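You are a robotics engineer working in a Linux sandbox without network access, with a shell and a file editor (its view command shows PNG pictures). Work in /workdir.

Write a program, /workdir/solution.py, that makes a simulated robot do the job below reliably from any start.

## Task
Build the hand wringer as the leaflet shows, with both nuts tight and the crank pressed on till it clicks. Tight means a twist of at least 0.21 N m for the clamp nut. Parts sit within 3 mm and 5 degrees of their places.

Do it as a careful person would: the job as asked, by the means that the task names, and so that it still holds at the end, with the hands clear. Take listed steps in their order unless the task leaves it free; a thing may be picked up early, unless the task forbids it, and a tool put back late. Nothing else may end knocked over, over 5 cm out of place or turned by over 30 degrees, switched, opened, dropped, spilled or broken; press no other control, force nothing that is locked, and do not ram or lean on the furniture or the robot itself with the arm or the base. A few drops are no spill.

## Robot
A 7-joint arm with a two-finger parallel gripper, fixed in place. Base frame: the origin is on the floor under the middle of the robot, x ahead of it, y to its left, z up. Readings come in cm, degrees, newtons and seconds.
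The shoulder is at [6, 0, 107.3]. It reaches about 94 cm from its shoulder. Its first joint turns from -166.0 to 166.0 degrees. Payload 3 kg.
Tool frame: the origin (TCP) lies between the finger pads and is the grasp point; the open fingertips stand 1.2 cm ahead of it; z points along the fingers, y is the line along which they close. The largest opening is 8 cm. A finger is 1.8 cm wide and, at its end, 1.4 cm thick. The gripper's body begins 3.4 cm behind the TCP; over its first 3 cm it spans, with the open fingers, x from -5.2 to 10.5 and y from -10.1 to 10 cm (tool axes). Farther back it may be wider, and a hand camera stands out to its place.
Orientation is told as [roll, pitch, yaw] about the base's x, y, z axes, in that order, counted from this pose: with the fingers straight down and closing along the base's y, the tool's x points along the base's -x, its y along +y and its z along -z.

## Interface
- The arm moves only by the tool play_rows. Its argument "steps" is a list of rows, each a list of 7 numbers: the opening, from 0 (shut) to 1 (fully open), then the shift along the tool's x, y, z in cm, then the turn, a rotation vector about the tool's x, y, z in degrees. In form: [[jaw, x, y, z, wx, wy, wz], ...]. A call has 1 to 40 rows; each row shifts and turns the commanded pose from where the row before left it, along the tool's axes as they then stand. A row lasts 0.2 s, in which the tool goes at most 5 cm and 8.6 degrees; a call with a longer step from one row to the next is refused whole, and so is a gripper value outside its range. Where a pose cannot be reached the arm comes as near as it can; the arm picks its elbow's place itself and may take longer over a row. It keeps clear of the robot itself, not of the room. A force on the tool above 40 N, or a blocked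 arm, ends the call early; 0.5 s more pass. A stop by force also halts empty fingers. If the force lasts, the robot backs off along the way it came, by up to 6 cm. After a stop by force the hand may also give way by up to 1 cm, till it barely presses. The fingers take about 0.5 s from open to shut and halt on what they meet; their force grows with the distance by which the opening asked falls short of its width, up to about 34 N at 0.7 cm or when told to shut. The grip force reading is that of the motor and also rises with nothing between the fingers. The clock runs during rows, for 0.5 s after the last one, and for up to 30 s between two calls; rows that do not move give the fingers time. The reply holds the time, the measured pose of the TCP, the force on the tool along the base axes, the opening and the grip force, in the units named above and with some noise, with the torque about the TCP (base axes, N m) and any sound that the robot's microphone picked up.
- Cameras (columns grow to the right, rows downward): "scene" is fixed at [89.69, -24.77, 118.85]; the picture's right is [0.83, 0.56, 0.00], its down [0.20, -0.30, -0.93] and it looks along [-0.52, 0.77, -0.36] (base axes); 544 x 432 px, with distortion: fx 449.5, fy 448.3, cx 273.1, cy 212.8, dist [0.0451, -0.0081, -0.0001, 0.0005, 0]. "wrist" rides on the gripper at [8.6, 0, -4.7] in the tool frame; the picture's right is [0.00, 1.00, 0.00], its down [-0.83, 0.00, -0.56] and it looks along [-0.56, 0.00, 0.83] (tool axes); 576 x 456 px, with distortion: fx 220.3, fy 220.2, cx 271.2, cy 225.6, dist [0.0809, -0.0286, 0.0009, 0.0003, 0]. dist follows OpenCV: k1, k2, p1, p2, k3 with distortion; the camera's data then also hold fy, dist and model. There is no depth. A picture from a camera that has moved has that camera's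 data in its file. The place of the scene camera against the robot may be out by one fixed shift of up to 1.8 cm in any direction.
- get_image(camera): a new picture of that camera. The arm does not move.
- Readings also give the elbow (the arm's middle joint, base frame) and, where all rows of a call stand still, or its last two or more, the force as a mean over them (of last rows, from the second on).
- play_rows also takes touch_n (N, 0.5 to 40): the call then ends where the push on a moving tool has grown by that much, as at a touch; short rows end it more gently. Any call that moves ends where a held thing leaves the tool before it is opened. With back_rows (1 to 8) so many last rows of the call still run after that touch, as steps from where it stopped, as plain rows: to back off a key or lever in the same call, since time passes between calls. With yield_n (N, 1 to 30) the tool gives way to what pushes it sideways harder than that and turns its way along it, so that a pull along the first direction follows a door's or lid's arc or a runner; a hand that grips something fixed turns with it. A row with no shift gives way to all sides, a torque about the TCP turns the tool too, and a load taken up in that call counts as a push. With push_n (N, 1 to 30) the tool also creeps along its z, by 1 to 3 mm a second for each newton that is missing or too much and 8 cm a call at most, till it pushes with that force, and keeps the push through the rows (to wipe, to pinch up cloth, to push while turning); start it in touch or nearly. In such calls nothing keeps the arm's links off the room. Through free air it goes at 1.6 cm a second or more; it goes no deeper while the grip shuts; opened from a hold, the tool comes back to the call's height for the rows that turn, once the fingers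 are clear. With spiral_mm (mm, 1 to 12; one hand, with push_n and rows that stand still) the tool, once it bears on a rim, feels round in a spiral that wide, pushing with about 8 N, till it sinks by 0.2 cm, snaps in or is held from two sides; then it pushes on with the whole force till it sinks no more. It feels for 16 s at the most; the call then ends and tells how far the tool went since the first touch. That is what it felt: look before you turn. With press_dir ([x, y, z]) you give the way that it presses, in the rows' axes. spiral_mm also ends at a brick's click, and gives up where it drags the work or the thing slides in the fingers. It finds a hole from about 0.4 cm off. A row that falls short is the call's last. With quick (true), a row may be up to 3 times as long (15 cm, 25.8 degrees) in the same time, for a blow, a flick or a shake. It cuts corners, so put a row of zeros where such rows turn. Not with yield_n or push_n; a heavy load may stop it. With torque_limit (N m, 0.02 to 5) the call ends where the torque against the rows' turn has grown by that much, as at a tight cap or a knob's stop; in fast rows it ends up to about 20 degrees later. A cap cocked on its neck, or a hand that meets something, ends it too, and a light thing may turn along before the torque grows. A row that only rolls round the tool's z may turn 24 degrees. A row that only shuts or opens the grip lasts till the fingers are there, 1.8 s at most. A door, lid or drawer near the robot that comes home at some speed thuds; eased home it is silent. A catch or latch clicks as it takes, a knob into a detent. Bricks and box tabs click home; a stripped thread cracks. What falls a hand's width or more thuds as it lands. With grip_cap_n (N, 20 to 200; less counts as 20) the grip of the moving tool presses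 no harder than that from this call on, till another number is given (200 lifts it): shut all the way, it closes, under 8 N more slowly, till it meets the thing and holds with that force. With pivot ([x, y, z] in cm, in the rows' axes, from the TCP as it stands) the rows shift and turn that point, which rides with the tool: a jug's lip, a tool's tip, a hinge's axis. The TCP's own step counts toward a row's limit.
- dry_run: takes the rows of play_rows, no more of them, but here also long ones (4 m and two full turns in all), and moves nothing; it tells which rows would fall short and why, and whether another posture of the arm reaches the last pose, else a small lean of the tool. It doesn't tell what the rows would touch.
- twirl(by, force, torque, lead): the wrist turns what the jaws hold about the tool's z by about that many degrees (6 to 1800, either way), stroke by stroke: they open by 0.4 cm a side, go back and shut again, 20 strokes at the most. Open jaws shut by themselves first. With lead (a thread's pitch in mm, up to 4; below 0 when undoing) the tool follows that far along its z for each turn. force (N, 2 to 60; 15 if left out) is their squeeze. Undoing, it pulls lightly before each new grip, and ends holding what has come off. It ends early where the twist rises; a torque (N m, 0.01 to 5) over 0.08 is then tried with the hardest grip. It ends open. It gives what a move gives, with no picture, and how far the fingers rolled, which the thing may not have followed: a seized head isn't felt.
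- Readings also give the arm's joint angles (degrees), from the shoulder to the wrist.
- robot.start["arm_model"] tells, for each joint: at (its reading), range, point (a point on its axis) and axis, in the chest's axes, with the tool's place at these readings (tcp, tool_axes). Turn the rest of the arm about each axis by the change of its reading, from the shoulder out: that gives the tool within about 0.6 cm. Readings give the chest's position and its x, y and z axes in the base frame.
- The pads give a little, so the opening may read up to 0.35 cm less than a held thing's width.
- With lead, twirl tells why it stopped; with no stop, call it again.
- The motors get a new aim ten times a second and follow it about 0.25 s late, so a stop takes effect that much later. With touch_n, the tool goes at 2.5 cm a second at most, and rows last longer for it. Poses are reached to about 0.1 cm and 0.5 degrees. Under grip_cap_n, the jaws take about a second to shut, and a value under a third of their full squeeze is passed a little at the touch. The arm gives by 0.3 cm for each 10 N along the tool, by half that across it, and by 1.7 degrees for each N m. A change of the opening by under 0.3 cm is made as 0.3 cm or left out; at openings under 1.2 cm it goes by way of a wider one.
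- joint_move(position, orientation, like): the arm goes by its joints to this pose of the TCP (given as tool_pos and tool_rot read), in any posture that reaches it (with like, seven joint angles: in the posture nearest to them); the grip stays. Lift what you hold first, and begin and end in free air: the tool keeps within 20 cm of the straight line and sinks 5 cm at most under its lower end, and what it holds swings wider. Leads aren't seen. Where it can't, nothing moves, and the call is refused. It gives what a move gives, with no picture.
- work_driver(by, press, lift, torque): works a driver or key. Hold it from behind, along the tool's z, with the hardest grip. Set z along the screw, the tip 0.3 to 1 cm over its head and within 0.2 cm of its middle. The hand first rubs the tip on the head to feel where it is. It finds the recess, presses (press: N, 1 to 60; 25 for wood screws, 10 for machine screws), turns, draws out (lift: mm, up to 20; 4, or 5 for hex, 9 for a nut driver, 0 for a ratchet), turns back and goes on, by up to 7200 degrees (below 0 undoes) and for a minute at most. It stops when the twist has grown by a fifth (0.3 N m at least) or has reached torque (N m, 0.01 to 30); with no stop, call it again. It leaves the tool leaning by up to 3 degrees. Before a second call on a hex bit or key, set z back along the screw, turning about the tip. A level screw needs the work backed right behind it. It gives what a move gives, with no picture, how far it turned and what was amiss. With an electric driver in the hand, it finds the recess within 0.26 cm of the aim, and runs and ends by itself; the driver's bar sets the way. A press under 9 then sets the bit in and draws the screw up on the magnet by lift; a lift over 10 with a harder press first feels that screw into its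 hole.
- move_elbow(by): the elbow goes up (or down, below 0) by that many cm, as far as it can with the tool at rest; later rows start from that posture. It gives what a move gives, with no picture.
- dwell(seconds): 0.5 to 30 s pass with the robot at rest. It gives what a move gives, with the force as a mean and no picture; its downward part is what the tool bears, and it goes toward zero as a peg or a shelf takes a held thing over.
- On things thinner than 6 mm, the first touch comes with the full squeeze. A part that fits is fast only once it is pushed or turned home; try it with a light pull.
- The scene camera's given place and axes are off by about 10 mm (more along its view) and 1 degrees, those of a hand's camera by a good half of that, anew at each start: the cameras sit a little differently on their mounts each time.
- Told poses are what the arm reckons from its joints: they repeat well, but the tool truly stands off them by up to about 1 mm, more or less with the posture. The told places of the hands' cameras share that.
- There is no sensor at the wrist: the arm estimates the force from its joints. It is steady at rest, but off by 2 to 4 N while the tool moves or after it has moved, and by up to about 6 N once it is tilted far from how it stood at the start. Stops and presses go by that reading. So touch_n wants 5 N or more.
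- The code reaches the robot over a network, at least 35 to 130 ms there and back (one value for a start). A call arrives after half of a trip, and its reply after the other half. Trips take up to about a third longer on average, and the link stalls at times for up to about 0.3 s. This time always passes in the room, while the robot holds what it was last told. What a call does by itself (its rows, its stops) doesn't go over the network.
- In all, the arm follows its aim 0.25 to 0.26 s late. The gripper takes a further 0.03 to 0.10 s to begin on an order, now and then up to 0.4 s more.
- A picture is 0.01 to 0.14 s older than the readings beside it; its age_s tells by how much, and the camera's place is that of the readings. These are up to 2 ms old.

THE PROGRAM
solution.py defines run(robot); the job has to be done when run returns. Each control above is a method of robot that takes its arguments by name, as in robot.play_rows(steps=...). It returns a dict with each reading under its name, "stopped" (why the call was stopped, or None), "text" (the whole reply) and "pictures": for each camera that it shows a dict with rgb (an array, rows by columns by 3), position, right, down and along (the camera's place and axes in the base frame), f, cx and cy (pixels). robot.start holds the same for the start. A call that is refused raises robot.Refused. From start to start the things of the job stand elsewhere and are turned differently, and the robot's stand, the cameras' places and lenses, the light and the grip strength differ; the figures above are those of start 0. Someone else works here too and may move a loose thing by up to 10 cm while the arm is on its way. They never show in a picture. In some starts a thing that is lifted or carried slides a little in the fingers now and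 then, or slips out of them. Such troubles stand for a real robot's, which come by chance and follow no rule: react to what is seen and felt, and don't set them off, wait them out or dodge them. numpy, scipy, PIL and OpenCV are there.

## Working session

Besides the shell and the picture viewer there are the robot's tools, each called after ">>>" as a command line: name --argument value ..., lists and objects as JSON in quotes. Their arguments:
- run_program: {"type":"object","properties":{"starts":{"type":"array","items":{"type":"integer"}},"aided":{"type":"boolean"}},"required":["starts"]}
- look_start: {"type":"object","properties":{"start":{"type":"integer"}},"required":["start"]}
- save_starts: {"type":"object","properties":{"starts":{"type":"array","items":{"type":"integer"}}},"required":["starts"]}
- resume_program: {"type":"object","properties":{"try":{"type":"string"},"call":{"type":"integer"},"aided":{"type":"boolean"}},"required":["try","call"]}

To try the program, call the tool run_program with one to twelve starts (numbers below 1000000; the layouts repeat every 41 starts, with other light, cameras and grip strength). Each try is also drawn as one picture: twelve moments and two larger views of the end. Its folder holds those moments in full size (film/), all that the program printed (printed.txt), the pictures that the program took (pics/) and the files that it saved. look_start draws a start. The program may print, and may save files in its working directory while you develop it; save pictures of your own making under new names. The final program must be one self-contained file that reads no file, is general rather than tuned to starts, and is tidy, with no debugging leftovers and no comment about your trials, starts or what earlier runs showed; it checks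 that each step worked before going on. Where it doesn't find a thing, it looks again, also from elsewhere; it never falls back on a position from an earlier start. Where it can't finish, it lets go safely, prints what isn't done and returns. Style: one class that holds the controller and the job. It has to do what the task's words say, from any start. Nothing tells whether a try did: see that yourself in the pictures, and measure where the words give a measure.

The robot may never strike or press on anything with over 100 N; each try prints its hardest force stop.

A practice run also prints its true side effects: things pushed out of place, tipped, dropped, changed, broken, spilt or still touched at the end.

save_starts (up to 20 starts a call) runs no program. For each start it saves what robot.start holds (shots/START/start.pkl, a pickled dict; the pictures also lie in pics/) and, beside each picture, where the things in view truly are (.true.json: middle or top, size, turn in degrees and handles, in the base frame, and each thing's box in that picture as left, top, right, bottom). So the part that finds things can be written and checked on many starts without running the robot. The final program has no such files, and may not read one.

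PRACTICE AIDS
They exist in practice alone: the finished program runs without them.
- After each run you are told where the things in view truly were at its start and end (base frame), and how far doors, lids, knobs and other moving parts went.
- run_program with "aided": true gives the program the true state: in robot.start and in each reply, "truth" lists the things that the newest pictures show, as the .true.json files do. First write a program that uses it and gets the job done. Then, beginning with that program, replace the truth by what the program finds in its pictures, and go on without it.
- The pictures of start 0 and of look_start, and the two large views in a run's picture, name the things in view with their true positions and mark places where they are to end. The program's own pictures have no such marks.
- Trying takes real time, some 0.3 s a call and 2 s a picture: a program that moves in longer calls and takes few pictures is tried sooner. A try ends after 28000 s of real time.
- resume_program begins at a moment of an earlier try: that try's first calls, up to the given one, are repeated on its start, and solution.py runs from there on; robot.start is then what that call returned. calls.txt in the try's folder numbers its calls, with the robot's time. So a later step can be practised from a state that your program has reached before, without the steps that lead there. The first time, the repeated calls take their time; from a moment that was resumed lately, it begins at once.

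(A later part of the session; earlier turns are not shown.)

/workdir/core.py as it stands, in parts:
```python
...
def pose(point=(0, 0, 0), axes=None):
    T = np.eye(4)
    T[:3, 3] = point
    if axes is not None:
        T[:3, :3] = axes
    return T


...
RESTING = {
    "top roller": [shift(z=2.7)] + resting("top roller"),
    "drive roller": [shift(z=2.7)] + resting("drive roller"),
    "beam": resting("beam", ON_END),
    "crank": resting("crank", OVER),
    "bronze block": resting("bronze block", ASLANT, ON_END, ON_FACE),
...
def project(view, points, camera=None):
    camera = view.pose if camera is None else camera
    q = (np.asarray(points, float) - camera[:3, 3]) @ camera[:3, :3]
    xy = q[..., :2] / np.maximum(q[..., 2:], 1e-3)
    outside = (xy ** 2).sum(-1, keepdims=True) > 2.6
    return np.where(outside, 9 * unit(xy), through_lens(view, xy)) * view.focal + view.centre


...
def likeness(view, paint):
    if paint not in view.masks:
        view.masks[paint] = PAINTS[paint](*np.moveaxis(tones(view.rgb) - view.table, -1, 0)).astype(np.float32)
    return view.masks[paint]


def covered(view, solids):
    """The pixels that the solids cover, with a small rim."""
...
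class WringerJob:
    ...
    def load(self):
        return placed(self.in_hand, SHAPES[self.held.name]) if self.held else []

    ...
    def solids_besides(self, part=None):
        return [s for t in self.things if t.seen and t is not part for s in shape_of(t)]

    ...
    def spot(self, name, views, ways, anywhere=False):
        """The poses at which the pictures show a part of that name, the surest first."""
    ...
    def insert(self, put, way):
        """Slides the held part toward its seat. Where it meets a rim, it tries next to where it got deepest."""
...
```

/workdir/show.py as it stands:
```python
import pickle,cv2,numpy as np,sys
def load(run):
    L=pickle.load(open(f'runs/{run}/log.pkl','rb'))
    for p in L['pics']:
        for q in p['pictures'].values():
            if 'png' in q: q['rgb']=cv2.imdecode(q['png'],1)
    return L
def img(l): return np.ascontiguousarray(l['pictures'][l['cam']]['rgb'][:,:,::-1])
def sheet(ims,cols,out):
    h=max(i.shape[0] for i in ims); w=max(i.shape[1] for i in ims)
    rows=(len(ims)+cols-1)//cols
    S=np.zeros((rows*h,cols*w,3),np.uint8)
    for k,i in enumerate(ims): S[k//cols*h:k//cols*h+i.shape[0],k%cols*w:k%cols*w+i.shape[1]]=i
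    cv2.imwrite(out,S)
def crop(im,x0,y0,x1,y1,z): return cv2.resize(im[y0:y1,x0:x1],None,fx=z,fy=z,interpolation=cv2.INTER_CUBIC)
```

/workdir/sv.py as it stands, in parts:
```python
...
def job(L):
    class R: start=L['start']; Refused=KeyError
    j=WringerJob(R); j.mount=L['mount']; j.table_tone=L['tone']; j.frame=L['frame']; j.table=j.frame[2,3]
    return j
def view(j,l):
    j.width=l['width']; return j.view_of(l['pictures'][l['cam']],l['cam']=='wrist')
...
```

```bash
cd /workdir && cat src/p2_pictures.py; cat src/dev.py src/e_job.py src/x_lib.py src/x_truth.py; cat chk.py; cat ed.py
```

```text
# ---------------------------------------------------------------- pictures

def through_lens(view, xy):
    k1, k2, p1, p2, k3 = view.dist
    x, y = xy[..., 0], xy[..., 1]
    r = x * x + y * y
    gain = 1 + r * (k1 + r * (k2 + r * k3))
    return np.stack([x * gain + 2 * p1 * x * y + p2 * (r + 2 * x * x),
                     y * gain + p1 * (r + 2 * y * y) + 2 * p2 * x * y], -1)


def project(view, points, camera=None):
    camera = view.pose if camera is None else camera
    q = (np.asarray(points, float) - camera[:3, 3]) @ camera[:3, :3]
    xy = q[..., :2] / np.maximum(q[..., 2:], 1e-3)
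    outside = (xy ** 2).sum(-1, keepdims=True) > 2.6
    return np.where(outside, 9 * unit(xy), through_lens(view, xy)) * view.focal + view.centre


def rays_at(view, pixels):
    seen = (np.asarray(pixels, float) - view.centre) / view.focal
    xy = seen.copy()
    for _ in range(7):
        xy = np.clip(xy + seen - through_lens(view, xy), -1.4, 1.4)
    return unit(np.concatenate([xy, np.ones_like(xy[..., :1])], -1) @ view.pose[:3, :3].T)


def on_level(view, pixels, height):
    """Where the pixels' rays meet the level plane at that height."""
    rays, eye = rays_at(view, pixels), view.pose[:3, 3]
    return eye + rays * (height - eye[2]) / np.minimum(rays[..., 2:], -1e-3)


def in_picture(view, pixels, margin=5):
    size = np.array(view.rgb.shape[1::-1])
    return ((pixels > margin) & (pixels < size - 1 - margin)).all(-1)


def sample(image, pixels):
    """The image's values at fractional pixels; 0 outside it."""
    flat = np.clip(pixels.reshape(-1, 2), -9, 9999).astype(np.float32)
    grid = np.vstack([flat, np.zeros((-len(flat) % 512 or 512, 2), np.float32)]).reshape(-1, 512, 2)
    values = cv2.remap(image, grid, None, cv2.INTER_LINEAR)
    return values.reshape(-1, *image.shape[2:])[:len(flat)].reshape(pixels.shape[:-1] + image.shape[2:])


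def ramp(x, zero, one):
    return np.clip((x - zero) / (one - zero), 0, 1)


def tones(rgb):
    """Logarithms of red over green, of green over blue and of the brightness."""
    r, g, b = np.moveaxis(cv2.GaussianBlur(rgb, (0, 0), 0.7) + 6, -1, 0)
    return np.dstack([np.log(r / g), np.log(g / b), np.log((r + g + b) / 3)])


def greyness(rg, gb, zero, one):
    return ramp(gb + 0.5 * rg, zero, one) * ramp(rg, -0.24, -0.15) * ramp(rg, 0.2, 0.1)


# How much a pixel looks like each paint, from 0 to 1, by its tones counted from the table's.
PAINTS = {
    "green": lambda rg, gb, light: ramp(rg, -0.14, -0.32) * ramp(gb, -0.3, -0.18),
    "red": lambda rg, gb, light: ramp(rg - 0.5 * gb, 0.3, 0.6),
    "blue": lambda rg, gb, light: ramp(gb, -0.22, -0.4) * ramp(rg, -0.12, -0.25),
    "bronze": lambda rg, gb, light: (ramp(gb + 0.5 * rg + 0.12 * np.minimum(light, 0), 0.12, 0.36)
                                     * ramp(rg - gb, 0.3, 0.1)),
    "black": lambda rg, gb, light: (ramp(light, -0.4, -0.75) * ramp(np.abs(rg + 0.05), 0.25, 0.15)
                                    * ramp(gb, 0.06, -0.02) * ramp(gb, -0.44, -0.32)),
    "wood": lambda rg, gb, light: ramp(rg + gb, 0.07, 0.17) * ramp(rg - gb, 0.35, 0.2),
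    "cream": lambda rg, gb, light: greyness(rg, gb, -0.012, -0.05) * ramp(light, -0.7, -0.4),
    "steel": lambda rg, gb, light: greyness(rg, gb, -0.04, -0.1),
    "wire": lambda rg, gb, light: greyness(rg, gb, -0.03, -0.08),
    "paper": lambda rg, gb, light: greyness(rg, gb, -0.04, -0.1),
    "bright": lambda rg, gb, light: 3.5 * np.maximum(light, -0.45),
}
LOOKALIKES = [{"cream", "steel", "wire", "tray", "lettering", "finger", "hand"}, {"wood", "rest", "bronze"},
              {"black", "pad"}]


def likeness(view, paint):
    if paint not in view.masks:
        view.masks[paint] = PAINTS[paint](*np.moveaxis(tones(view.rgb) - view.table, -1, 0)).astype(np.float32)
    return view.masks[paint]


def covered(view, solids):
    """The pixels that the solids cover, with a small rim."""
    mask = np.zeros(view.rgb.shape[:2], np.uint8)
    for s in solids:
        points = skin([s], 2.5)
        points = points[(points - view.pose[:3, 3]) @ view.pose[:3, 2] > 0.5]
        if len(points):
            cv2.fillConvexPoly(mask, cv2.convexHull(np.rint(project(view, points)).astype(np.int32)), 1)
    return cv2.dilate(mask, np.ones((5, 5))) > 0


def patches(view, paint, known):
    """The borders of the patches of that paint which neither the hand nor a known solid explains."""
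    mask = ((likeness(view, paint) > 0.5) & ~covered(view, view.hand + known)).astype(np.uint8)
    mask = cv2.morphologyEx(mask, cv2.MORPH_CLOSE, np.ones((3, 3)))
    borders = cv2.findContours(mask, cv2.RETR_LIST, cv2.CHAIN_APPROX_NONE)[0]
    return [border[:, 0] for border in borders if cv2.contourArea(border, True) < -6]


def filled(view, solids, poses):
    """For each pose, how well the picture shows the solids' paints where they would then be."""
    shares = []
    for paint in {s.paint for s in solids} & set(PAINTS):
        points = skin([s for s in solids if s.paint == paint], 0.8)
        pixels = project(view, apply_all(poses, points[::1 + len(points) // 90]))
        shares.append(sample(likeness(view, paint), pixels).mean(1))
    return np.mean(shares, 0)


def painted(view, solids, others):
    """How much like the first solid's paint each pixel looks in which a solid of that paint should show."""
    own = [s for s in solids if s.paint == solids[0].paint]
    near = covered(view, own)
    pixels = np.argwhere(near)[:, ::-1]
    mask = np.zeros(near.shape, np.uint8)
    if len(pixels):
        everything = own + [s for s in solids if s.paint != solids[0].paint] + [*others, *view.hand]
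        first = cast(everything, view.pose[:3, 3], rays_at(view, pixels))[0]
        mask[near] = (0 <= first) & (first < len(own))
    return likeness(view, solids[0].paint)[cv2.erode(mask, np.ones((3, 3))) > 0]


def glimpse(view, centre, radius, paints, others):
    """Rays round a point: the eye, their directions and free lengths, and how much of each paint they show.

    Rays that end on something known which looks like one of the paints are left out."""
    eye, ticks = view.pose[:3, 3], np.linspace(-radius, radius, 40)
    points = centre + np.array(list(product(ticks, ticks))) @ view.pose[:3, :2].T
    rays, pixels, solids = unit(points - eye), project(view, points), [*others, *view.hand]
    first, free = cast(solids, eye, rays)
    misleading = {"paper", *paints}.union(*(family for family in LOOKALIKES if family & paints))
    keep = in_picture(view, pixels) & np.array([s.paint not in misleading for s in solids] + [True])[first]
    coil = np.ones((1 + 2 * int(0.25 * view.focal[0] / np.linalg.norm(centre - eye)),) * 2)
    return eye, rays[keep], free[keep], {
        paint: sample(cv2.morphologyEx(likeness(view, paint), cv2.MORPH_CLOSE, coil), pixels[keep]) for paint in paints}


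def agreement(solids, glimpses):
    """How well the solids cover their paints, and nothing else, from 0 to 1."""
    names, both, either = np.array([s.paint for s in solids] + [""]), 0, 30
    for eye, rays, free, shown in glimpses:
        first, reach = cast(solids, eye, rays)
        for paint, alike in shown.items():
            own = (names[first] == paint) & (reach < free + 0.2)
            both += alike[own].sum()
            either += own.sum() + alike[~own].sum()
    return both / either


def visible_outline(view, solids, others):
    """Outline points of the solids that nothing hides, their pixels, normals and paints."""
    eye = view.pose[:3, 3]
    points, tangents, owners = [], [], []
    for i, s in enumerate(solids):
        if s.paint in PAINTS:
            p, t = outline(s, eye, 3 * np.linalg.norm(s.pose[:3, 3] - eye) / view.focal[0])
            shown = in_picture(view, project(view, p), 7)
            points.append(p[shown]), tangents.append(t[shown]), owners.append(np.full(shown.sum(), i))
    points, tangents, owners = np.vstack(points), np.vstack(tangents), np.concatenate(owners)
    pixels = project(view, points)
    normals = unit(project(view, points + 0.01 * tangents) - pixels)[:, ::-1] * (1, -1)
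    middles = np.array([s.pose[:3, 3] for s in solids])[owners]
    outward = pixels - project(view, points + 0.02 * (middles - points))
    normals *= np.sign((outward * normals).sum(1))[:, None]
    everything = list(solids) + list(others)
    names = np.array([s.paint for s in everything] + [""])
    probes = np.vstack([pixels + step * normals for step in (-1.5, 1.0, 2.5)])
    first, reach = (a.reshape(3, -1) for a in cast(everything, eye, rays_at(view, probes)))
    behind = reach[1:] > np.linalg.norm(points - eye, axis=1) - 0.3
    free = (first[0] == owners) & (behind & (names[first[1:]] != names[owners])).all(0)
    return points[free], pixels[free], normals[free], names[owners[free]]


def find_edges(view, paint, pixels, normals, reach):
    """Where the paint ends along each normal, to a fraction of a pixel, and whether it does."""
    steps = np.arange(-reach - 3, reach + 3.01, 0.5)
    line = pixels[:, None] + steps[None, :, None] * normals[:, None]
    band = np.stack([line + k * (normals[:, ::-1] * (1, -1))[:, None] for k in (-1, 0, 1)])
    alike = sample(likeness(view, "bright" if paint == "cream" else paint), band).mean(0)
    colours = sample(view.rgb, band).mean(0)
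    k, rows = np.arange(6, len(steps) - 6), np.arange(len(pixels))
    drop = sum(alike[:, k - d] - alike[:, k + d] for d in (2, 3, 4)) / 3
    best = (drop * (1 - 0.3 * (steps[k] / reach) ** 2)).argmax(1)
    found, at = drop[rows, best] > 0.45, k[best]
    for _ in range(2):
        window = colours[rows[:, None], at[:, None] + np.arange(-4, 5)]
        change = window[:, 0] - window[:, -1]
        contrast = (change ** 2).sum(1) + 1e-6
        share = np.clip(((window - window[:, -1:]) * change[:, None]).sum(2) / contrast[:, None], 0, 1)
        offset = steps[at] - 2.25 + share.sum(1) / 2
        at = np.clip(np.rint((offset - steps[0]) * 2).astype(int), 4, len(steps) - 5)
    edges = pixels + offset[:, None] * normals
    return edges, found & (contrast > 15 ** 2) & in_picture(view, edges, 3)


def match_outline(view, solids, others, reach):
    """Model points, their edges in the picture with normals, and how many were looked for."""
    points, pixels, normals, names = visible_outline(view, solids, [*others, *view.hand])
    found = np.zeros(len(points), bool)
    for paint in set(names):
        m = names == paint
        pixels[m], found[m] = find_edges(view, paint, pixels[m], normals[m], reach)
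    return points[found], pixels[found], normals[found], len(points)


def solve(misfit, start, sigma, scale):
    """Robust least squares on pixel errors, with parameters that lie about `sigma` from zero."""
    x, sigma = np.array(start, float), np.asarray(sigma, float)
    for _ in range(2):
        error = misfit(x)
        slopes = np.stack([(misfit(x + 1e-3 * e) - error) / 1e-3 for e in np.eye(len(x))], 1)
        change = np.zeros(len(x))
        for width in scale * np.array([3, 2, 1.3, 1, 1]):
            weights = 1 / (1 + ((error + slopes @ change) / width) ** 2) / (2 * scale) ** 2
            normal = slopes.T @ (slopes * weights[:, None]) + np.diag(sigma ** -2)
            change = -np.linalg.solve(normal, slopes.T @ (error * weights) + x / sigma ** 2)
        x += change
    return x



import pickle, time
class Logged:
    def __init__(s, robot):
        s._r=robot; s.start=robot.start; s.Refused=robot.Refused; s.pics=[]; s.n=0; s.last=robot.start; s.verbose=False; s.tag=''
    def __getattr__(s,name):
        f=getattr(s._r,name)
        def call(**kw):
            r=f(**kw); s.n+=1
            if name=='get_image':
                s.pics.append(dict(n=s.n,cam=kw['camera'],pictures={k:dict(v) for k,v in r['pictures'].items()},width=s.last['width'],truth=r.get('truth'),name=s.tag))
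            elif 'tool_pos' in r:
                s.last=r
                extra=[l for l in r['text'].split('\n') if not l.startswith(('hardest press','stops so far')) and l.split(':')[0] not in ('clock','tool_pos','tool_rot','ft_force','wrist_torque','width','grip_force','joint angles','elbow','mean force','chest position','chest axes',"joints allow a turn about the tool's z of")]
                extra=[l for l in extra if 'as much as was asked' not in l]
                if s.verbose or extra:
                    print('  #%d %s'%(s.n,name),{k:(len(v) if k=='steps' else v) for k,v in kw.items()},'t',r['clock'],'p',r['tool_pos'],r['tool_rot'],'F',r['ft_force'],'M',r['wrist_torque'],'w',r['width'],r['grip_force'],'q',[round(q) for q in r['joint angles']],*extra,r.get('heard',''))
            return r
        return call
def six(T): return np.r_[T[:3,3],turn_of(T)].round(3)
np.set_printoptions(suppress=True,linewidth=160)

import os, json, traceback, sys
class Dev(WringerJob):
    """logs estimates beside the truth; never feeds the truth to the job"""
    def say(s,*a): print('[%d %.0f]'%(s.robot.n,s.reply['clock']),*a)
    def true(s,name,p):
        ts=[t for t in (s.robot.pics[-1]['truth'] or []) if NAMES.get(t['name'])==name]
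        return min(ts,key=lambda t:np.linalg.norm(np.array(t['centre'])-p),default=None)
    def err(s,name,T,axes=None):
        t=s.true(name,T[:3,3])
        if not t: return '-'
        c=T@shift(*{'pressure block':(0,0,.5),'drive roller':(.9,0,0),'crank':(3.35,2.8,0)}.get(name,(0,0,0)))
        A=s.frame if axes is None else axes
        return '%s tilt%s'%(((np.array(t['centre'])-c[:3,3])@A[:3,:3]).round(2),t['tilt'])
    def look(s,camera='wrist'):
        s.robot.tag=[f.name for f in traceback.extract_stack()[-5:-1]]
        v=super().look(camera)
        s.robot.pics[-1].update(things=[copy(t) for t in s.things],held=s.held and s.held.name,in_hand=s.in_hand)
        return v
    def fit(s,solids,anchor,views,sigma,reaches,others=()):
        m,q=super().fit(solids,anchor,views,sigma,reaches,others)
        st=[f.name for f in traceback.extract_stack()[-4:-1]]
        if st[-1] in ('check_hold','seat','confirm') or st[-2:]==['take','settle']:
            s.say('  fit',st[-1],len(views),six(inverse(anchor)@m@anchor).round(2),'q%.2f'%q)
        return m,q
    def take(s,part,grip):
        s.say('take',part.name,apply(inverse(s.frame),part.pose[:3,3]).round(1),'lean %.0f w %.1f jaw %.1f q3 %.0f'%(lean(grip.tool),grip.width,grip.jaw,grip.joints[2]),grip.plan.func.__name__,'cpu %.0f'%time.process_time())
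        super().take(part,grip)
    def check_hold(s):
        super().check_hold(); s.say('  hold w',s.width,'truth-est (tool)',s.err(s.held.name,s.tool@s.in_hand,s.tool))
    def feel(s,goal,speed=0.3,force=6):
        t=super().feel(goal,speed,force)
        if t: s.say('  touch',force,'at',apply(inverse(s.frame),(s.tool@s.in_hand if s.held else s.tool)[:3,3]).round(2),'F',(np.array(s.reply['ft_force'])@s.frame[:3,:3]).round(1))
        return t
    def shows(s,part,side):
        global painted
        keep=painted
        def painted(*a):
            r=keep(*a); s.say('  painted',len(r),'%.2f'%(r.mean() if len(r) else -1)); return r
        try: return super().shows(part,side)
        finally: painted=keep; s.say('  seated truth-seat',s.err(part.name,part.pose))
    def inspect(s,part,T):
        s.say('inspect',part.name,apply(inverse(s.frame),T[:3,3]).round(1),'tilt %.0f'%np.degrees(np.arccos(T[2,2])))
        super().inspect(part,T)
        s.say('   ->',part.seen,apply(inverse(s.frame),part.pose[:3,3]).round(2),'tilt %.0f'%np.degrees(np.arccos(np.clip(part.pose[2,2],-1,1))),'truth-est',s.err(part.name,part.pose))
    def pose_at(s,name,middle,views):
        T=super().pose_at(name,middle,views)
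        s.robot.pics[-1]['inspect']=(name,middle,len(views),T)
        s.say('   pose_at views',len(views)); return T
    def take_stock(s):
        super().take_stock(); s.say('frame',six(s.frame),'mount',six(s.mount),'unseen',[t.name for t in s.things if not t.seen])
    def look_ahead(s):
        super().look_ahead(); s.say('awkward',[t.name for t in s.awkward],'cpu %.0f'%time.process_time())
    def persist(s,what,action,tries=16):
        s.states[s.robot.n+s.base]=pickle.dumps({k:getattr(s,k) for k in ('things','frame','mount','table','table_tone','ground','jaw','awkward','inspections')})
        s.say('STEP',what,'call',s.robot.n+s.base)
        super().persist(what,action,tries)
def run(robot):
    global STEPS
    r=Logged(robot); j=Dev(r); j.states={}; j.base=0
    if robot.start['clock']>1:
        name,call=open('/workdir/resume.txt').read().split(); j.base=int(call)
        j.__dict__.update(pickle.loads(pickle.load(open('/workdir/runs/%s/log.pkl'%name,'rb'))['states'][int(call)]))
        for t in j.things: t.missed=False
        STEPS=STEPS[sum(t.name in KINDS and not t.loose for t in j.things):]
        j.take_stock=j.look_ahead=lambda:None
    out=sys.stdout; sys.stdout=f=open('log.txt','w',buffering=1)
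    try: j.build()
    except Exception: traceback.print_exc(file=f)
    finally:
        sys.stdout=out; f.close()
        for p in r.pics:
            for q in p['pictures'].values(): q['png']=cv2.imencode('.png',q.pop('rgb'))[1]
        save(r,j,robot,states=j.states)
        L=[l[:110] for l in open('log.txt').read().split('\n') if l and not l.startswith(('[','  #'))]
        print('\n'.join(L[-5:]))

def vert(p,yaw):
    return pose(p,turn((0,0,yaw))@DOWN)
def hop(j,goal,h=74+30,speed=1.5):
    up=j.aim.copy(); up[2,3]=max(h,up[2,3])
    j.line(up,3)
    g=goal.copy(); g[2,3]=max(h,g[2,3])
    j.play(j.paced(j.swing(j.aim,g),3))
    return j.line(goal,speed)
def save(r,j,robot,**k):
    pickle.dump(dict(pics=r.pics,start={k:v for k,v in robot.start.items()},frame=j.frame,mount=j.mount,tone=j.table_tone,**k),open('log.pkl','wb'))

NAMES={'bronze block':'bronze block','pressure block':'pressure block','pressure spring':'spring','clamp nut':'nut','wringer beam':'beam','wringer crank':'crank','drive roller':'drive roller','top roller':'top roller','roller rest':'rest','wringer leaflet':'leaflet'}
def truth_thing(t,frame):
    n=NAMES[t['name']]; c=np.array(t['centre'],float); T=pose(c)@spin(z=t['yaw'])
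    if n=='pressure block': T=T@shift(z=-0.5)
    if n=='leaflet': T=T@shift(0,-9.65,-13.25)
    if n=='rest': T=T@shift(z=-0.7)
    if 'roller' in n:
        T=T@spin(z=90)
        if T[:3,0]@frame[:3,0]<0: T=T@spin(z=180)
        if n=='drive roller': T=T@shift(x=-0.9)
    if n=='crank': T=T@spin(z=-90)@shift(-3.22,-2.8,0)
    return SimpleNamespace(name=n,pose=T,loose=n in KINDS,seen=True,inspected=False,missed=False,moves=0)
"""dev: one line per try of a run: troubles, stops, time"""
import sys,glob,re,os
for d in sorted(glob.glob('runs/%s_*'%sys.argv[1]),key=os.path.getmtime):
    f=d+'/log.txt' if os.path.exists(d+'/log.txt') else d+'/printed.txt'
    L=open(f).read().split('\n')
    print(d[5:],[l[:70] for l in L if l and not l.startswith(('[','  #'))],'touches',sum('touch ' in l and l.startswith('[') for l in L),'40N',sum('passed its limit' in l for l in L))
def sub(f,a,b):
    f='/workdir/src/'+f; s=open(f).read(); assert s.count(a)==1,(f,s.count(a),a); open(f,'w').write(s.replace(a,b))
def between(f,a,b,new):
    f='/workdir/src/'+f; s=open(f).read(); i=s.index(a); k=s.index(b,i) if b else len(s); open(f,'w').write(s[:i]+new+s[k:])
```

```bash
cd /workdir && cp -r src src_old9 && cat src/p*.py > solution.py && python3 -m py_compile solution.py && cat /tmp/a57.py; ls -la /tmp/a57.png; cat sv.py; grep -n "" runs/040_start57/log.txt | sed -n 1,200p | cut -c1-200 | tail -120
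```

```text
import sys; sys.path.insert(0,'/workdir')
from sv import *
L=load('040_start57'); j=job(L)
for p in L['pics']:
    if not 225<p['n']<330: continue
    j.things=p['things']; v=view(j,p)
    sp=[t for t in j.things if t.name=='spring']
    tr=[t['centre'] for t in p['truth'] or [] if t['name']=='pressure spring']
    s='%d %s %s'%(p['n'],p['name'][-3:],tr)
    for part in sp[:1]:
        shown=in_picture(v,project(v,apply(part.pose,SKINS['spring']))).mean()
        others=j.solids_besides(part); a=painted(v,shape_of(part),others)
        s+=' | %s seen%d shown%.1f d%.0f n%d %.2f q%.2f'%(part.pose[:2,3].round(1),part.seen,shown,apart(part.pose,v.pose)[0],len(a),a.mean() if len(a) else -1,j.settle('spring',part.pose,[v],others,.3)[1])
    print(s)
p=next(p for p in L['pics'] if p['n']==284); v=view(j,p); im=v.rgb.astype(np.uint8).copy()
for t in p['things']:
    if t.name=='spring': dots(im,v,apply(t.pose,SKINS['spring']),(255,0,255))
cv2.imwrite('/tmp/a57.png',cv2.resize(im[...,::-1],None,fx=1.6,fy=1.6))
-rw-r--r-- 1 agent agent 548933 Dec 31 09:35 /tmp/a57.png
from show import *
from core import *
import glob
np.set_printoptions(suppress=True,linewidth=160)
def six(T): return np.r_[T[:3,3],turn_of(T)].round(3)
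def merged(L):
    out=[]
    for ts in [L['start'].get('truth') or []]+[l['truth'] or [] for l in L['pics']]:
        for t in ts:
            if not any(o['name']==t['name'] and np.linalg.norm(np.subtract(o['centre'],t['centre']))<1 for o in out): out.append(t)
    return out
def job(L):
    class R: start=L['start']; Refused=KeyError
    j=WringerJob(R); j.mount=L['mount']; j.table_tone=L['tone']; j.frame=L['frame']; j.table=j.frame[2,3]
    return j
def view(j,l):
    j.width=l['width']; return j.view_of(l['pictures'][l['cam']],l['cam']=='wrist')
def dots(im,v,P,c,z=1):
    for u in project(v,P): cv2.circle(im,tuple(int(x) for x in np.rint((u+.5)*z-.5)),1,c,-1)
1:[12 22] frame [ 35.259  49.592  74.008  -0.001   0.002 -44.97 ] mount [ 0.137  0.026  0.034 -0.225 -0.735  0.124] unseen []
2:[12 22] awkward [] cpu 26
3:[12 22] STEP bronze block call 12
4:[12 22] take bronze block [36.4 -2.3  1.1] lean 0 w 1.9 jaw 3.9 q3 0 plan_seating cpu 26
5:[14 53]   fit settle 1 [ 0.03 -0.14  0.   -0.    0.    0.78] q0.90
6:  #18 play_rows {'steps': 7} t 60.3 p [59.41, 22.05, 81.84] [0.3, 0.0, 61.6] F [-0.2, 0.3, -1.4] M [-0.15, -0.01, -0.04] w 0.0 31.8 q [35, 29, -12, 121, 11, 32, -47] stopped in row 7: the held thing
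7:bronze block: stopped in row 7: the held thing left the tool; the commanded pose is now the measured one
8:[23 69] inspect bronze block [42.8 -5.2  0.9] tilt 90
9:[29 84]    pose_at views 3
10:[29 84]    -> True [42.87 -5.27  0.89] tilt 90 truth-est [ 0.07 -0.02  0.  ] tilt90
11:[29 84] take bronze block [-11.4 -25.1   1.1] lean 0 w 1.9 jaw 3.9 q3 0 plan_seating cpu 31
12:[31 96]   fit settle 1 [ 0.   -0.14  0.   -0.    0.   -0.28] q0.90
13:[36 104]   hold w 1.81 truth-est (tool) [-0.19 -0.01  0.08] tilt0
14:  #37 play_rows {'steps': 26} t 109.2 p [39.42, 42.7, 96.43] [0.2, 0.1, 49.6] F [0.3, 0.7, -0.8] M [-0.15, -0.02, -0.06] w 0.0 32.0 q [71, 7, -19, 127, 4, 46, 0] heard: thud stopped in row 24: the 
15:bronze block: stopped in row 24: the held thing left the tool; the commanded pose is now the measured one
16:  #38 play_rows {'steps': 14} t 112.6 p [37.14, 42.29, 103.95] [0.1, 16.4, 9.8] F [-0.3, -0.6, -0.2] M [-0.07, -0.04, -0.14] w 0.0 31.7 q [68, 5, -19, 115, 13, 73, 34] heard: thud, thud thud, thud
17:[66 159]   painted 0 -1.00
18:[68 165]   painted 142 0.00
19:[70 169]   painted 139 0.00
20:[72 171]   painted 1 0.00
21:[72 171]   seated truth-seat [31.94 -5.29 -5.61] tilt90
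22:[72 171] take bronze block [42.9 -5.3  0.9] lean 28 w 3.0 jaw 5.0 q3 -3 plan_setting_down cpu 37
23:[74 181]   fit settle 1 [-0.01 -0.04  0.   -0.    0.   -0.66] q0.90
24:[79 188]   hold w 2.94 truth-est (tool) [-0.01  0.04  0.04] tilt90
25:  #80 play_rows {'steps': 21} t 190.1 p [60.61, 16.28, 81.66] [23.6, -19.2, 45.1] F [-0.9, 0.2, -0.3] M [-0.16, -0.04, -0.17] w 0.0 28.4 q [36, 33, -27, 118, 64, 51, -86] stopped in row 6: the held
26:bronze block: stopped in row 6: the held thing left the tool; the commanded pose is now the measured one
27:[86 201] inspect bronze block [36.4 -7.2  0.9] tilt 90
28:[92 217]    pose_at views 3
29:[92 217]    -> True [36.38 -7.29  0.88] tilt 90 truth-est [0.06 0.02 0.02] tilt90
30:[121 270]   painted 0 -1.00
31:[123 275]   painted 137 0.00
32:[125 279]   painted 134 0.00
33:[127 282]   painted 6 0.00
34:[127 282]   seated truth-seat [25.44 -7.27 -5.61] tilt90
35:[127 282] take bronze block [36.4 -7.3  0.9] lean 28 w 3.0 jaw 5.0 q3 -0 plan_setting_down cpu 45
36:[129 292]   fit settle 1 [ 0.33 -0.74 -0.    0.    0.   -1.75] q0.13
37:bronze block: the grip missed
38:[138 312] inspect bronze block [ 33.3 -16.6   0.9] tilt 90
39:[144 328]    pose_at views 3
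40:[144 328]    -> True [ 33.33 -16.63   0.9 ] tilt 90 truth-est [ 0.06 -0.04 -0.01] tilt90
41:[173 380]   painted 160 0.00
42:[175 386]   painted 134 0.00
43:[177 390]   painted 143 0.00
44:[179 393]   painted 5 0.00
45:[179 393]   seated truth-seat [ 22.39 -16.67  -5.61] tilt90
46:[179 393] take bronze block [ 33.3 -16.6   0.9] lean 28 w 3.0 jaw 5.0 q3 -1 plan_setting_down cpu 54
47:[181 403]   fit settle 1 [-0.01 -0.1  -0.   -0.    0.    1.5 ] q0.90
48:[186 410]   hold w 2.94 truth-est (tool) [ 0.03 -0.06 -0.01] tilt90
49:[188 413]   hold w 2.94 truth-est (tool) [-0.01  0.05  0.09] tilt165
50:[223 477]   painted 160 0.00
51:[225 482]   painted 135 0.00
52:[227 486]   painted 139 0.00
53:[229 489]   painted 0 -1.00
54:[229 489]   seated truth-seat [22.75 -7.97 -5.41] tilt180
55:[229 489] take bronze block [34.  -8.   1.1] lean 0 w 1.9 jaw 3.9 q3 0 plan_seating cpu 56
56:[231 495]   fit settle 1 [-0.3   0.19  0.    0.    0.   -0.03] q0.90
57:[236 502]   hold w 1.81 truth-est (tool) [-0.1   0.02  0.04] tilt180
58:  #237 play_rows {'steps': 22} t 506.6 p [43.17, 41.57, 96.39] [-0.1, 0.1, 45.1] F [-0.9, -0.4, -0.3] M [-0.11, -0.06, -0.04] w 0.0 29.5 q [40, 9, 8, 124, -2, 47, 4] heard: thud stopped in row 22: 
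59:bronze block: stopped in row 22: the held thing left the tool; the commanded pose is now the measured one
60:[241 513] inspect bronze block [23.1 -2.1  1.1] tilt 0
61:[247 529]    pose_at views 3
62:[247 529]    -> True [23.15 -2.18  1.07] tilt 0 truth-est [-0.01  0.01  0.02] tilt0
63:[276 580]   painted 0 -1.00
64:[278 586]   painted 136 0.00
65:[280 590]   painted 138 0.00
66:[282 592]   painted 0 -1.00
67:[282 592]   seated truth-seat [12.14 -2.17 -5.41] tilt0
68:[282 592] take bronze block [23.2 -2.2  1.1] lean 0 w 1.9 jaw 3.9 q3 0 plan_seating cpu 61
69:[284 597]   fit settle 1 [-0.06  0.02  0.   -0.    0.   -0.12] q0.90
70:[286 600]   touch 6 at [23.04 -2.2   3.61] F [ 0.4 -0.8 -0.9]
71:[287 601]   touch 8 at [23.03 -2.18  3.59] F [-1.3 -3.5  6.3]
72:bronze block: something is in the way
73:[317 653]   painted 161 0.00
74:[319 659]   painted 133 0.00
75:[321 663]   painted 140 0.00
76:[323 665]   painted 2 0.00
77:[323 665]   seated truth-seat [12.14 -2.17 -5.41] tilt0
78:[323 665] take bronze block [23.1 -2.2  1.1] lean 0 w 1.9 jaw 3.9 q3 0 plan_seating cpu 63
79:[325 670]   fit settle 1 [-0.02  0.02  0.   -0.    0.    0.08] q0.90
80:[327 674]   touch 6 at [23.11 -2.15  3.61] F [-0.2 -0.6 -0.2]
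81:[328 674]   touch 8 at [23.12 -2.15  3.62] F [ 0.4  0.4 -0.7]
82:bronze block: something is in the way
83:[358 727]   painted 160 0.00
84:[360 733]   painted 137 0.00
85:[362 737]   painted 139 0.00
86:[364 740]   painted 11 0.00
87:[364 740]   seated truth-seat [12.14 -2.17 -5.41] tilt0
88:[364 740] take bronze block [23.1 -2.2  1.1] lean 0 w 1.9 jaw 3.9 q3 0 plan_seating cpu 65
89:[366 744]   fit settle 1 [ 0.03 -0.01  0.   -0.    0.   -0.07] q0.90
90:[368 748]   touch 6 at [23.04 -2.19  3.6 ] F [-0.2 -0.1 -1.1]
91:[369 749]   touch 8 at [23.07 -2.15  3.61] F [-1.  -0.1 -1.1]
92:bronze block: something is in the way
93:[399 800]   painted 153 0.00
94:[401 806]   painted 138 0.00
95:[403 810]   painted 146 0.00
96:[405 813]   painted 7 0.00
97:[405 813]   seated truth-seat [12.14 -2.17 -5.41] tilt0
98:[405 813] take bronze block [23.1 -2.2  1.1] lean 0 w 1.9 jaw 3.9 q3 0 plan_seating cpu 67
99:[407 818]   fit settle 1 [-0.    0.    0.   -0.    0.    0.22] q0.90
100:[409 821]   touch 6 at [23.09 -2.18  3.6 ] F [-0.4  0.1 -0.7]
101:[410 822]   touch 8 at [23.09 -2.18  3.6 ] F [-0.5 -0.4 -1.1]
102:bronze block: something is in the way
103:[440 874]   painted 156 0.00
104:[442 880]   painted 133 0.00
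105:[444 884]   painted 145 0.00
106:[446 886]   painted 6 0.00
107:[446 886]   seated truth-seat [12.14 -2.17 -5.41] tilt0
108:[446 886] take bronze block [23.1 -2.2  1.1] lean 0 w 1.9 jaw 3.9 q3 0 plan_seating cpu 70
109:[448 891]   fit settle 1 [-0.01 -0.03  0.    0.    0.   -0.11] q0.90
110:[450 894]   touch 6 at [23.13 -2.28  3.63] F [-0.3  0.7 -0.9]
111:[451 896]   touch 8 at [23.14 -2.27  3.61] F [-1.1 -0.1 -0.4]
112:bronze block: something is in the way
113:Stopped: gave up on the bronze block. Not fitted: bronze block, bronze block, drive roller, top roller, pressure block, pressure block, spring, spring, beam, nut, nut, crank.
```

View /tmp/a57.png

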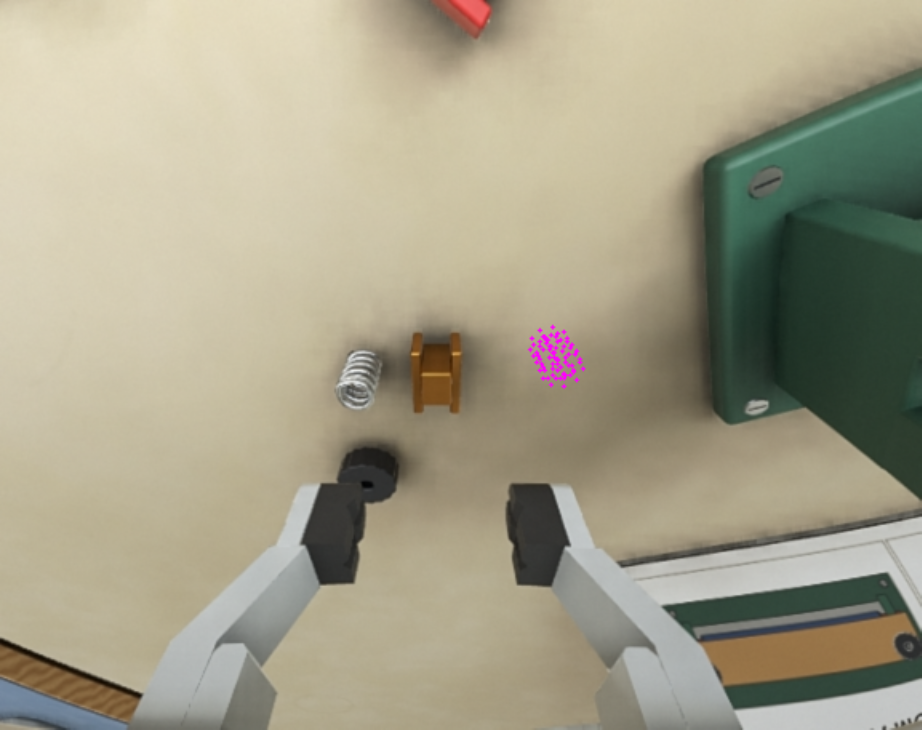

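```bash
cd /workdir && python3 /tmp/a57.py | cut -c1-220
```

```text
227 ['look_from_above', '<genexpr>', 'look_from'] [[31.3, 32.3, 75.2], [47.5, 35.4, 75.2]] | [47.6 35.6] seen1 shown1.0 d39 n7 1.00 q0.43
229 ['look_from_above', '<genexpr>', 'look_from'] [[31.3, 32.3, 75.2], [47.5, 35.4, 75.2]] | [47.6 35.6] seen1 shown1.0 d37 n55 1.00 q0.43
231 ['try_step', 'take', 'take'] [[31.3, 32.3, 75.2], [47.5, 35.4, 75.2]] | [47.6 35.6] seen1 shown1.0 d24 n628 0.73 q0.42
236 ['take', 'check_hold', 'check_hold'] [[31.3, 32.3, 75.2], [47.5, 35.4, 75.2]] | [47.6 35.6] seen1 shown1.0 d24 n613 0.76 q0.48
239 ['look_from_above', '<genexpr>', 'look_from'] [[31.3, 32.3, 75.2], [51.4, 28.8, 75.2]] | [47.6 35.6] seen1 shown1.0 d38 n40 0.00 q0.00
241 ['look_from_above', '<genexpr>', 'look_from'] [[31.3, 32.3, 75.2], [51.4, 28.8, 75.2]] | [47.6 35.6] seen1 shown1.0 d36 n42 0.00 q0.00
243 ['inspect', 'close_views', 'look_from'] [[31.3, 32.3, 75.2], [51.4, 28.8, 75.2]] | [47.6 35.6] seen1 shown1.0 d19 n410 0.00 q0.00
245 ['inspect', 'close_views', 'look_from'] [[31.3, 32.3, 75.2], [51.4, 28.8, 75.2]] | [47.6 35.6] seen1 shown1.0 d19 n358 0.00 q0.00
247 ['inspect', 'close_views', 'look_from'] [[31.3, 32.3, 75.2], [51.4, 28.8, 75.2]] | [47.6 35.6] seen1 shown1.0 d16 n347 0.00 q0.00
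249 ['look_from_above', '<genexpr>', 'look_from'] [[31.3, 32.3, 75.2], [51.4, 28.8, 75.2]] | [47.6 35.6] seen0 shown1.0 d39 n50 0.00 q0.00
251 ['look_from_above', '<genexpr>', 'look_from'] [[31.3, 32.3, 75.2], [51.4, 28.8, 75.2]] | [47.6 35.6] seen0 shown1.0 d36 n48 0.00 q0.00
253 ['look_from_above', '<genexpr>', 'look_from'] [[31.3, 32.3, 75.2], [51.4, 28.8, 75.2]] | [47.6 35.6] seen0 shown1.0 d49 n0 -1.00 q0.00
255 ['look_from_above', '<genexpr>', 'look_from'] [[31.3, 32.3, 75.2], [51.4, 28.8, 75.2]] | [47.6 35.6] seen0 shown0.7 d66 n0 -1.00 q0.00
257 ['look_from_above', '<genexpr>', 'look_from'] [[31.3, 32.3, 75.2], [51.4, 28.8, 75.2]] | [47.6 35.6] seen0 shown1.0 d42 n56 0.01 q0.00
259 ['look_from_above', '<genexpr>', 'look_from'] [[31.3, 32.3, 75.2], [51.4, 28.8, 75.2]] | [47.6 35.6] seen0 shown1.0 d38 n49 0.00 q0.00
261 ['look_from_above', '<genexpr>', 'look_from'] [[31.3, 32.3, 75.2], [51.4, 28.8, 75.2]] | [47.6 35.6] seen0 shown1.0 d35 n79 0.00 q0.00
263 ['look_from_above', '<genexpr>', 'look_from'] [[31.3, 32.3, 75.2], [51.4, 28.8, 75.2]] | [47.6 35.6] seen0 shown1.0 d47 n69 0.00 q0.00
265 ['look_from_above', '<genexpr>', 'look_from'] [[31.3, 32.3, 75.2], [51.4, 28.8, 75.2]] | [47.6 35.6] seen0 shown1.0 d44 n31 0.00 q0.00
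267 ['look_from_above', '<genexpr>', 'look_from'] [[31.3, 32.3, 75.2], [51.4, 28.8, 75.2]] | [47.6 35.6] seen0 shown1.0 d43 n61 0.00 q0.00
269 ['look_from_above', '<genexpr>', 'look_from'] [[31.3, 32.3, 75.2], [51.4, 28.8, 75.2]] | [47.6 35.6] seen0 shown1.0 d38 n59 0.06 q0.00
271 ['look_from_above', '<genexpr>', 'look_from'] [[31.3, 32.3, 75.2], [51.4, 28.8, 75.2]] | [47.6 35.6] seen0 shown1.0 d58 n67 0.00 q0.00
273 ['look_from_above', '<genexpr>', 'look_from'] [[31.3, 32.3, 75.2], [51.4, 28.8, 75.2]] | [47.6 35.6] seen0 shown0.0 d68 n0 -1.00 q0.00
275 ['look_from_above', '<genexpr>', 'look_from'] [[31.3, 32.3, 75.2], [51.4, 28.8, 75.2]] | [47.6 35.6] seen0 shown1.0 d69 n0 -1.00 q0.00
276 ['confirm', 'shows', 'shows'] [[31.3, 32.3, 75.2], [51.4, 28.8, 75.2]] | [47.6 35.6] seen0 shown1.0 d69 n0 -1.00 q0.00
278 ['look_from_above', '<genexpr>', 'look_from'] [[31.3, 32.3, 75.2], [51.4, 28.8, 75.2]] | [47.6 35.6] seen0 shown1.0 d35 n66 0.00 q0.00
280 ['look_from_above', '<genexpr>', 'look_from'] [[31.3, 32.3, 75.2], [51.4, 28.8, 75.2]] | [47.6 35.6] seen0 shown1.0 d39 n11 0.00 q0.00
282 ['look_from_above', '<genexpr>', 'look_from'] [[31.3, 32.3, 75.2], [51.4, 28.8, 75.2]] | [47.6 35.6] seen0 shown1.0 d37 n64 0.00 q0.00
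284 ['try_step', 'take', 'take'] [[31.3, 32.3, 75.2], [51.4, 28.8, 75.2]] | [47.6 35.6] seen0 shown1.0 d14 n742 0.00 q0.00
290 ['look_from_above', '<genexpr>', 'look_from'] [[31.3, 32.3, 75.2], [51.4, 28.8, 75.2]] | [47.6 35.6] seen0 shown1.0 d38 n42 0.00 q0.00
292 ['look_from_above', '<genexpr>', 'look_from'] [[31.3, 32.3, 75.2], [51.4, 28.8, 75.2]] | [47.6 35.6] seen0 shown1.0 d36 n48 0.00 q0.00
294 ['look_from_above', '<genexpr>', 'look_from'] [[31.3, 32.3, 75.2], [51.4, 28.8, 75.2]] | [47.6 35.6] seen0 shown1.0 d50 n0 -1.00 q0.00
296 ['look_from_above', '<genexpr>', 'look_from'] [[31.3, 32.3, 75.2], [51.4, 28.8, 75.2]] | [47.6 35.6] seen0 shown0.7 d66 n0 -1.00 q0.00
298 ['look_from_above', '<genexpr>', 'look_from'] [[31.3, 32.3, 75.2], [51.4, 28.8, 75.2]] | [47.6 35.6] seen0 shown1.0 d42 n42 0.01 q0.00
300 ['look_from_above', '<genexpr>', 'look_from'] [[31.3, 32.3, 75.2], [51.4, 28.8, 75.2]] | [47.6 35.6] seen0 shown1.0 d39 n49 0.00 q0.00
302 ['look_from_above', '<genexpr>', 'look_from'] [[31.3, 32.3, 75.2], [51.4, 28.8, 75.2]] | [47.6 35.6] seen0 shown1.0 d35 n74 0.00 q0.00
304 ['look_from_above', '<genexpr>', 'look_from'] [[31.3, 32.3, 75.2], [51.4, 28.8, 75.2]] | [47.6 35.6] seen0 shown1.0 d47 n69 0.00 q0.00
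306 ['look_from_above', '<genexpr>', 'look_from'] [[31.3, 32.3, 75.2], [51.4, 28.8, 75.2]] | [47.6 35.6] seen0 shown1.0 d44 n52 0.00 q0.00
308 ['look_from_above', '<genexpr>', 'look_from'] [[31.3, 32.3, 75.2], [51.4, 28.8, 75.2]] | [47.6 35.6] seen0 shown1.0 d43 n61 0.00 q0.00
310 ['look_from_above', '<genexpr>', 'look_from'] [[31.3, 32.3, 75.2], [51.4, 28.8, 75.2]] | [47.6 35.6] seen0 shown1.0 d38 n57 0.01 q0.00
312 ['look_from_above', '<genexpr>', 'look_from'] [[31.3, 32.3, 75.2], [51.4, 28.8, 75.2]] | [47.6 35.6] seen0 shown1.0 d58 n65 0.00 q0.00
314 ['look_from_above', '<genexpr>', 'look_from'] [[31.3, 32.3, 75.2], [51.4, 28.8, 75.2]] | [47.6 35.6] seen0 shown0.0 d68 n0 -1.00 q0.00
316 ['look_from_above', '<genexpr>', 'look_from'] [[31.3, 32.3, 75.2], [51.4, 28.8, 75.2]] | [47.6 35.6] seen0 shown1.0 d70 n32 0.00 q0.00
317 ['confirm', 'shows', 'shows'] [[31.3, 32.3, 75.2], [51.4, 28.8, 75.2]] | [47.6 35.6] seen0 shown1.0 d70 n33 0.00 q0.00
319 ['look_from_above', '<genexpr>', 'look_from'] [[31.3, 32.3, 75.2], [51.4, 28.8, 75.2]] | [47.6 35.6] seen0 shown1.0 d35 n66 0.00 q0.00
321 ['look_from_above', '<genexpr>', 'look_from'] [[31.3, 32.3, 75.2], [51.4, 28.8, 75.2]] | [47.6 35.6] seen0 shown1.0 d39 n11 0.00 q0.00
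323 ['look_from_above', '<genexpr>', 'look_from'] [[31.3, 32.3, 75.2], [51.4, 28.8, 75.2]] | [47.6 35.6] seen0 shown1.0 d37 n63 0.00 q0.00
325 ['try_step', 'take', 'take'] [[31.3, 32.3, 75.2], [51.4, 28.8, 75.2]] | [47.6 35.6] seen0 shown1.0 d14 n720 0.00 q0.00
```

```bash
cd /workdir && cat > /tmp/b57.py <<'E'
import sys; sys.path.insert(0,'/workdir')
from sv import *
L=load('040_start57'); j=job(L)
P=[p for p in L['pics'] if 249<=p['n']<=275]
j.things=P[0]['things']
print([(t.name,t.pose[:2,3].round(1).tolist(),t.seen) for t in j.things])
V=[view(j,p) for p in P]
for i in range(1,len(V)):
    r=j.spot('spring',V[max(0,i-3):i+1],RESTING['spring'],i>2)
    print(P[i]['n'],[(T[:2,3].round(1).tolist(),round(q,2)) for T,q in r])
ims=[]
for p,v in zip(P[:6],V):
    u=project(v,np.array([[51.4,28.8,75.2]]))[0].astype(int)
    known=j.solids_besides()
    c=covered(v,v.hand+known)
    a=np.pad(v.rgb,((40,40),(40,40),(0,0)))[u[1]:u[1]+80,u[0]:u[0]+80]
    m=np.pad(np.dstack([likeness(v,'wire')*255,c*120,0*c]),((40,40),(40,40),(0,0)))[u[1]:u[1]+80,u[0]:u[0]+80]
    if a.shape[:2]==(80,80): ims.append(np.vstack([a,m]))
cv2.imwrite('/tmp/b57.png',cv2.resize(np.hstack(ims).astype(np.uint8)[...,::-1],None,fx=3,fy=3,interpolation=0))
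E
python3 /tmp/b57.py
```

```text
[('bronze block', [50.1, 31.7], True), ('nut', [57.3, 30.8], np.True_), ('nut', [41.6, 17.4], np.True_), ('spring', [47.6, 35.6], np.False_), ('pressure block', [39.2, 28.0], np.True_), ('spring', [31.3, 32.4], np.True_), ('leaflet', [48.3, 61.6], True), ('frame', [35.3, 49.6], True), ('pressure block', [40.9, 56.4], np.True_), ('bronze block', [43.0, 41.8], False), ('top roller', [14.4, 45.0], np.True_), ('rest', [16.4, 47.5], True), ('drive roller', [18.3, 50.0], np.True_), ('crank', [17.5, 67.7], np.True_), ('beam', [8.2, 73.1], np.True_)]
251 [([51.4, 28.9], np.float64(0.57)), ([94.5, 65.3], np.float64(0.23)), ([18.8, 30.7], np.float64(0.06)), ([21.2, 27.9], np.float64(0.06)), ([49.3, 17.2], np.float64(0.0)), ([27.1, 28.3], np.float64(0.0))]
253 [([51.4, 28.9], np.float64(0.63)), ([94.5, 65.3], np.float64(0.23)), ([26.8, 21.9], np.float64(0.17)), ([18.7, 30.0], np.float64(0.11)), ([21.2, 27.6], np.float64(0.1)), ([49.3, 17.0], np.float64(0.0))]
255 [([51.4, 28.9], np.float64(0.63)), ([94.5, 65.3], np.float64(0.23)), ([26.8, 21.9], np.float64(0.17)), ([9.8, 38.7], np.float64(0.1)), ([21.2, 27.6], np.float64(0.09)), ([18.2, 30.5], np.float64(0.09))]
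257 [([51.4, 28.9], np.float64(0.6)), ([94.5, 65.3], np.float64(0.23)), ([27.3, 21.5], np.float64(0.16)), ([10.2, 38.4], np.float64(0.11)), ([-1.2, 50.4], np.float64(0.05)), ([21.4, 28.4], np.float64(0.02))]
259 [([51.4, 28.9], np.float64(0.66)), ([29.3, 61.0], np.float64(0.28)), ([10.3, 38.0], np.float64(0.09)), ([26.9, 21.9], np.float64(0.07)), ([43.0, 46.7], np.float64(0.0)), ([52.3, 12.1], np.float64(0.0))]
261 [([51.3, 29.0], np.float64(0.65)), ([29.4, 60.9], np.float64(0.32)), ([27.5, 21.3], np.float64(0.09)), ([-0.6, 51.8], np.float64(0.0)), ([-4.4, 75.1], np.float64(0.0)), ([43.0, 46.7], np.float64(0.0))]
263 [([51.3, 28.9], np.float64(0.67)), ([29.9, 60.9], np.float64(0.26)), ([36.8, 84.5], np.float64(0.21)), ([35.7, 13.5], np.float64(0.09)), ([27.0, 20.8], np.float64(0.07)), ([43.0, 46.7], np.float64(0.0))]
265 [([51.3, 28.9], np.float64(0.68)), ([35.4, 83.6], np.float64(0.29)), ([20.9, 26.8], np.float64(0.11)), ([27.2, 20.9], np.float64(0.1)), ([36.0, 13.9], np.float64(0.02)), ([43.0, 46.7], np.float64(0.0))]
267 [([51.3, 28.9], np.float64(0.6)), ([34.8, 83.9], np.float64(0.24)), ([21.4, 26.3], np.float64(0.12)), ([28.3, 20.5], np.float64(0.11)), ([18.4, 29.8], np.float64(0.1)), ([36.7, 13.4], np.float64(0.04))]
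269 [([51.3, 28.9], np.float64(0.59)), ([29.3, 61.0], np.float64(0.27)), ([27.8, 84.5], np.float64(0.22)), ([36.7, 13.3], np.float64(0.03)), ([35.8, 83.7], np.float64(0.0)), ([38.3, 44.0], np.float64(0.0))]
271 [([51.3, 29.0], np.float64(0.59)), ([40.0, 38.0], np.float64(0.39)), ([37.7, 43.7], np.float64(0.13)), ([28.3, 20.1], np.float64(0.06)), ([21.8, 28.9], np.float64(0.04)), ([45.3, 14.1], np.float64(0.0))]
273 [([51.3, 29.0], np.float64(0.55)), ([37.9, 43.5], np.float64(0.19)), ([22.1, 27.7], np.float64(0.1)), ([-1.2, 62.4], np.float64(0.03)), ([45.3, 14.3], np.float64(0.0)), ([42.8, 12.8], np.float64(0.0))]
275 [([51.3, 29.0], np.float64(0.48)), ([40.1, 38.1], np.float64(0.38)), ([37.1, 44.3], np.float64(0.13)), ([-4.2, 61.6], np.float64(0.0)), ([-1.7, 62.0], np.float64(0.0)), ([49.3, 13.3], np.float64(0.0))]
```

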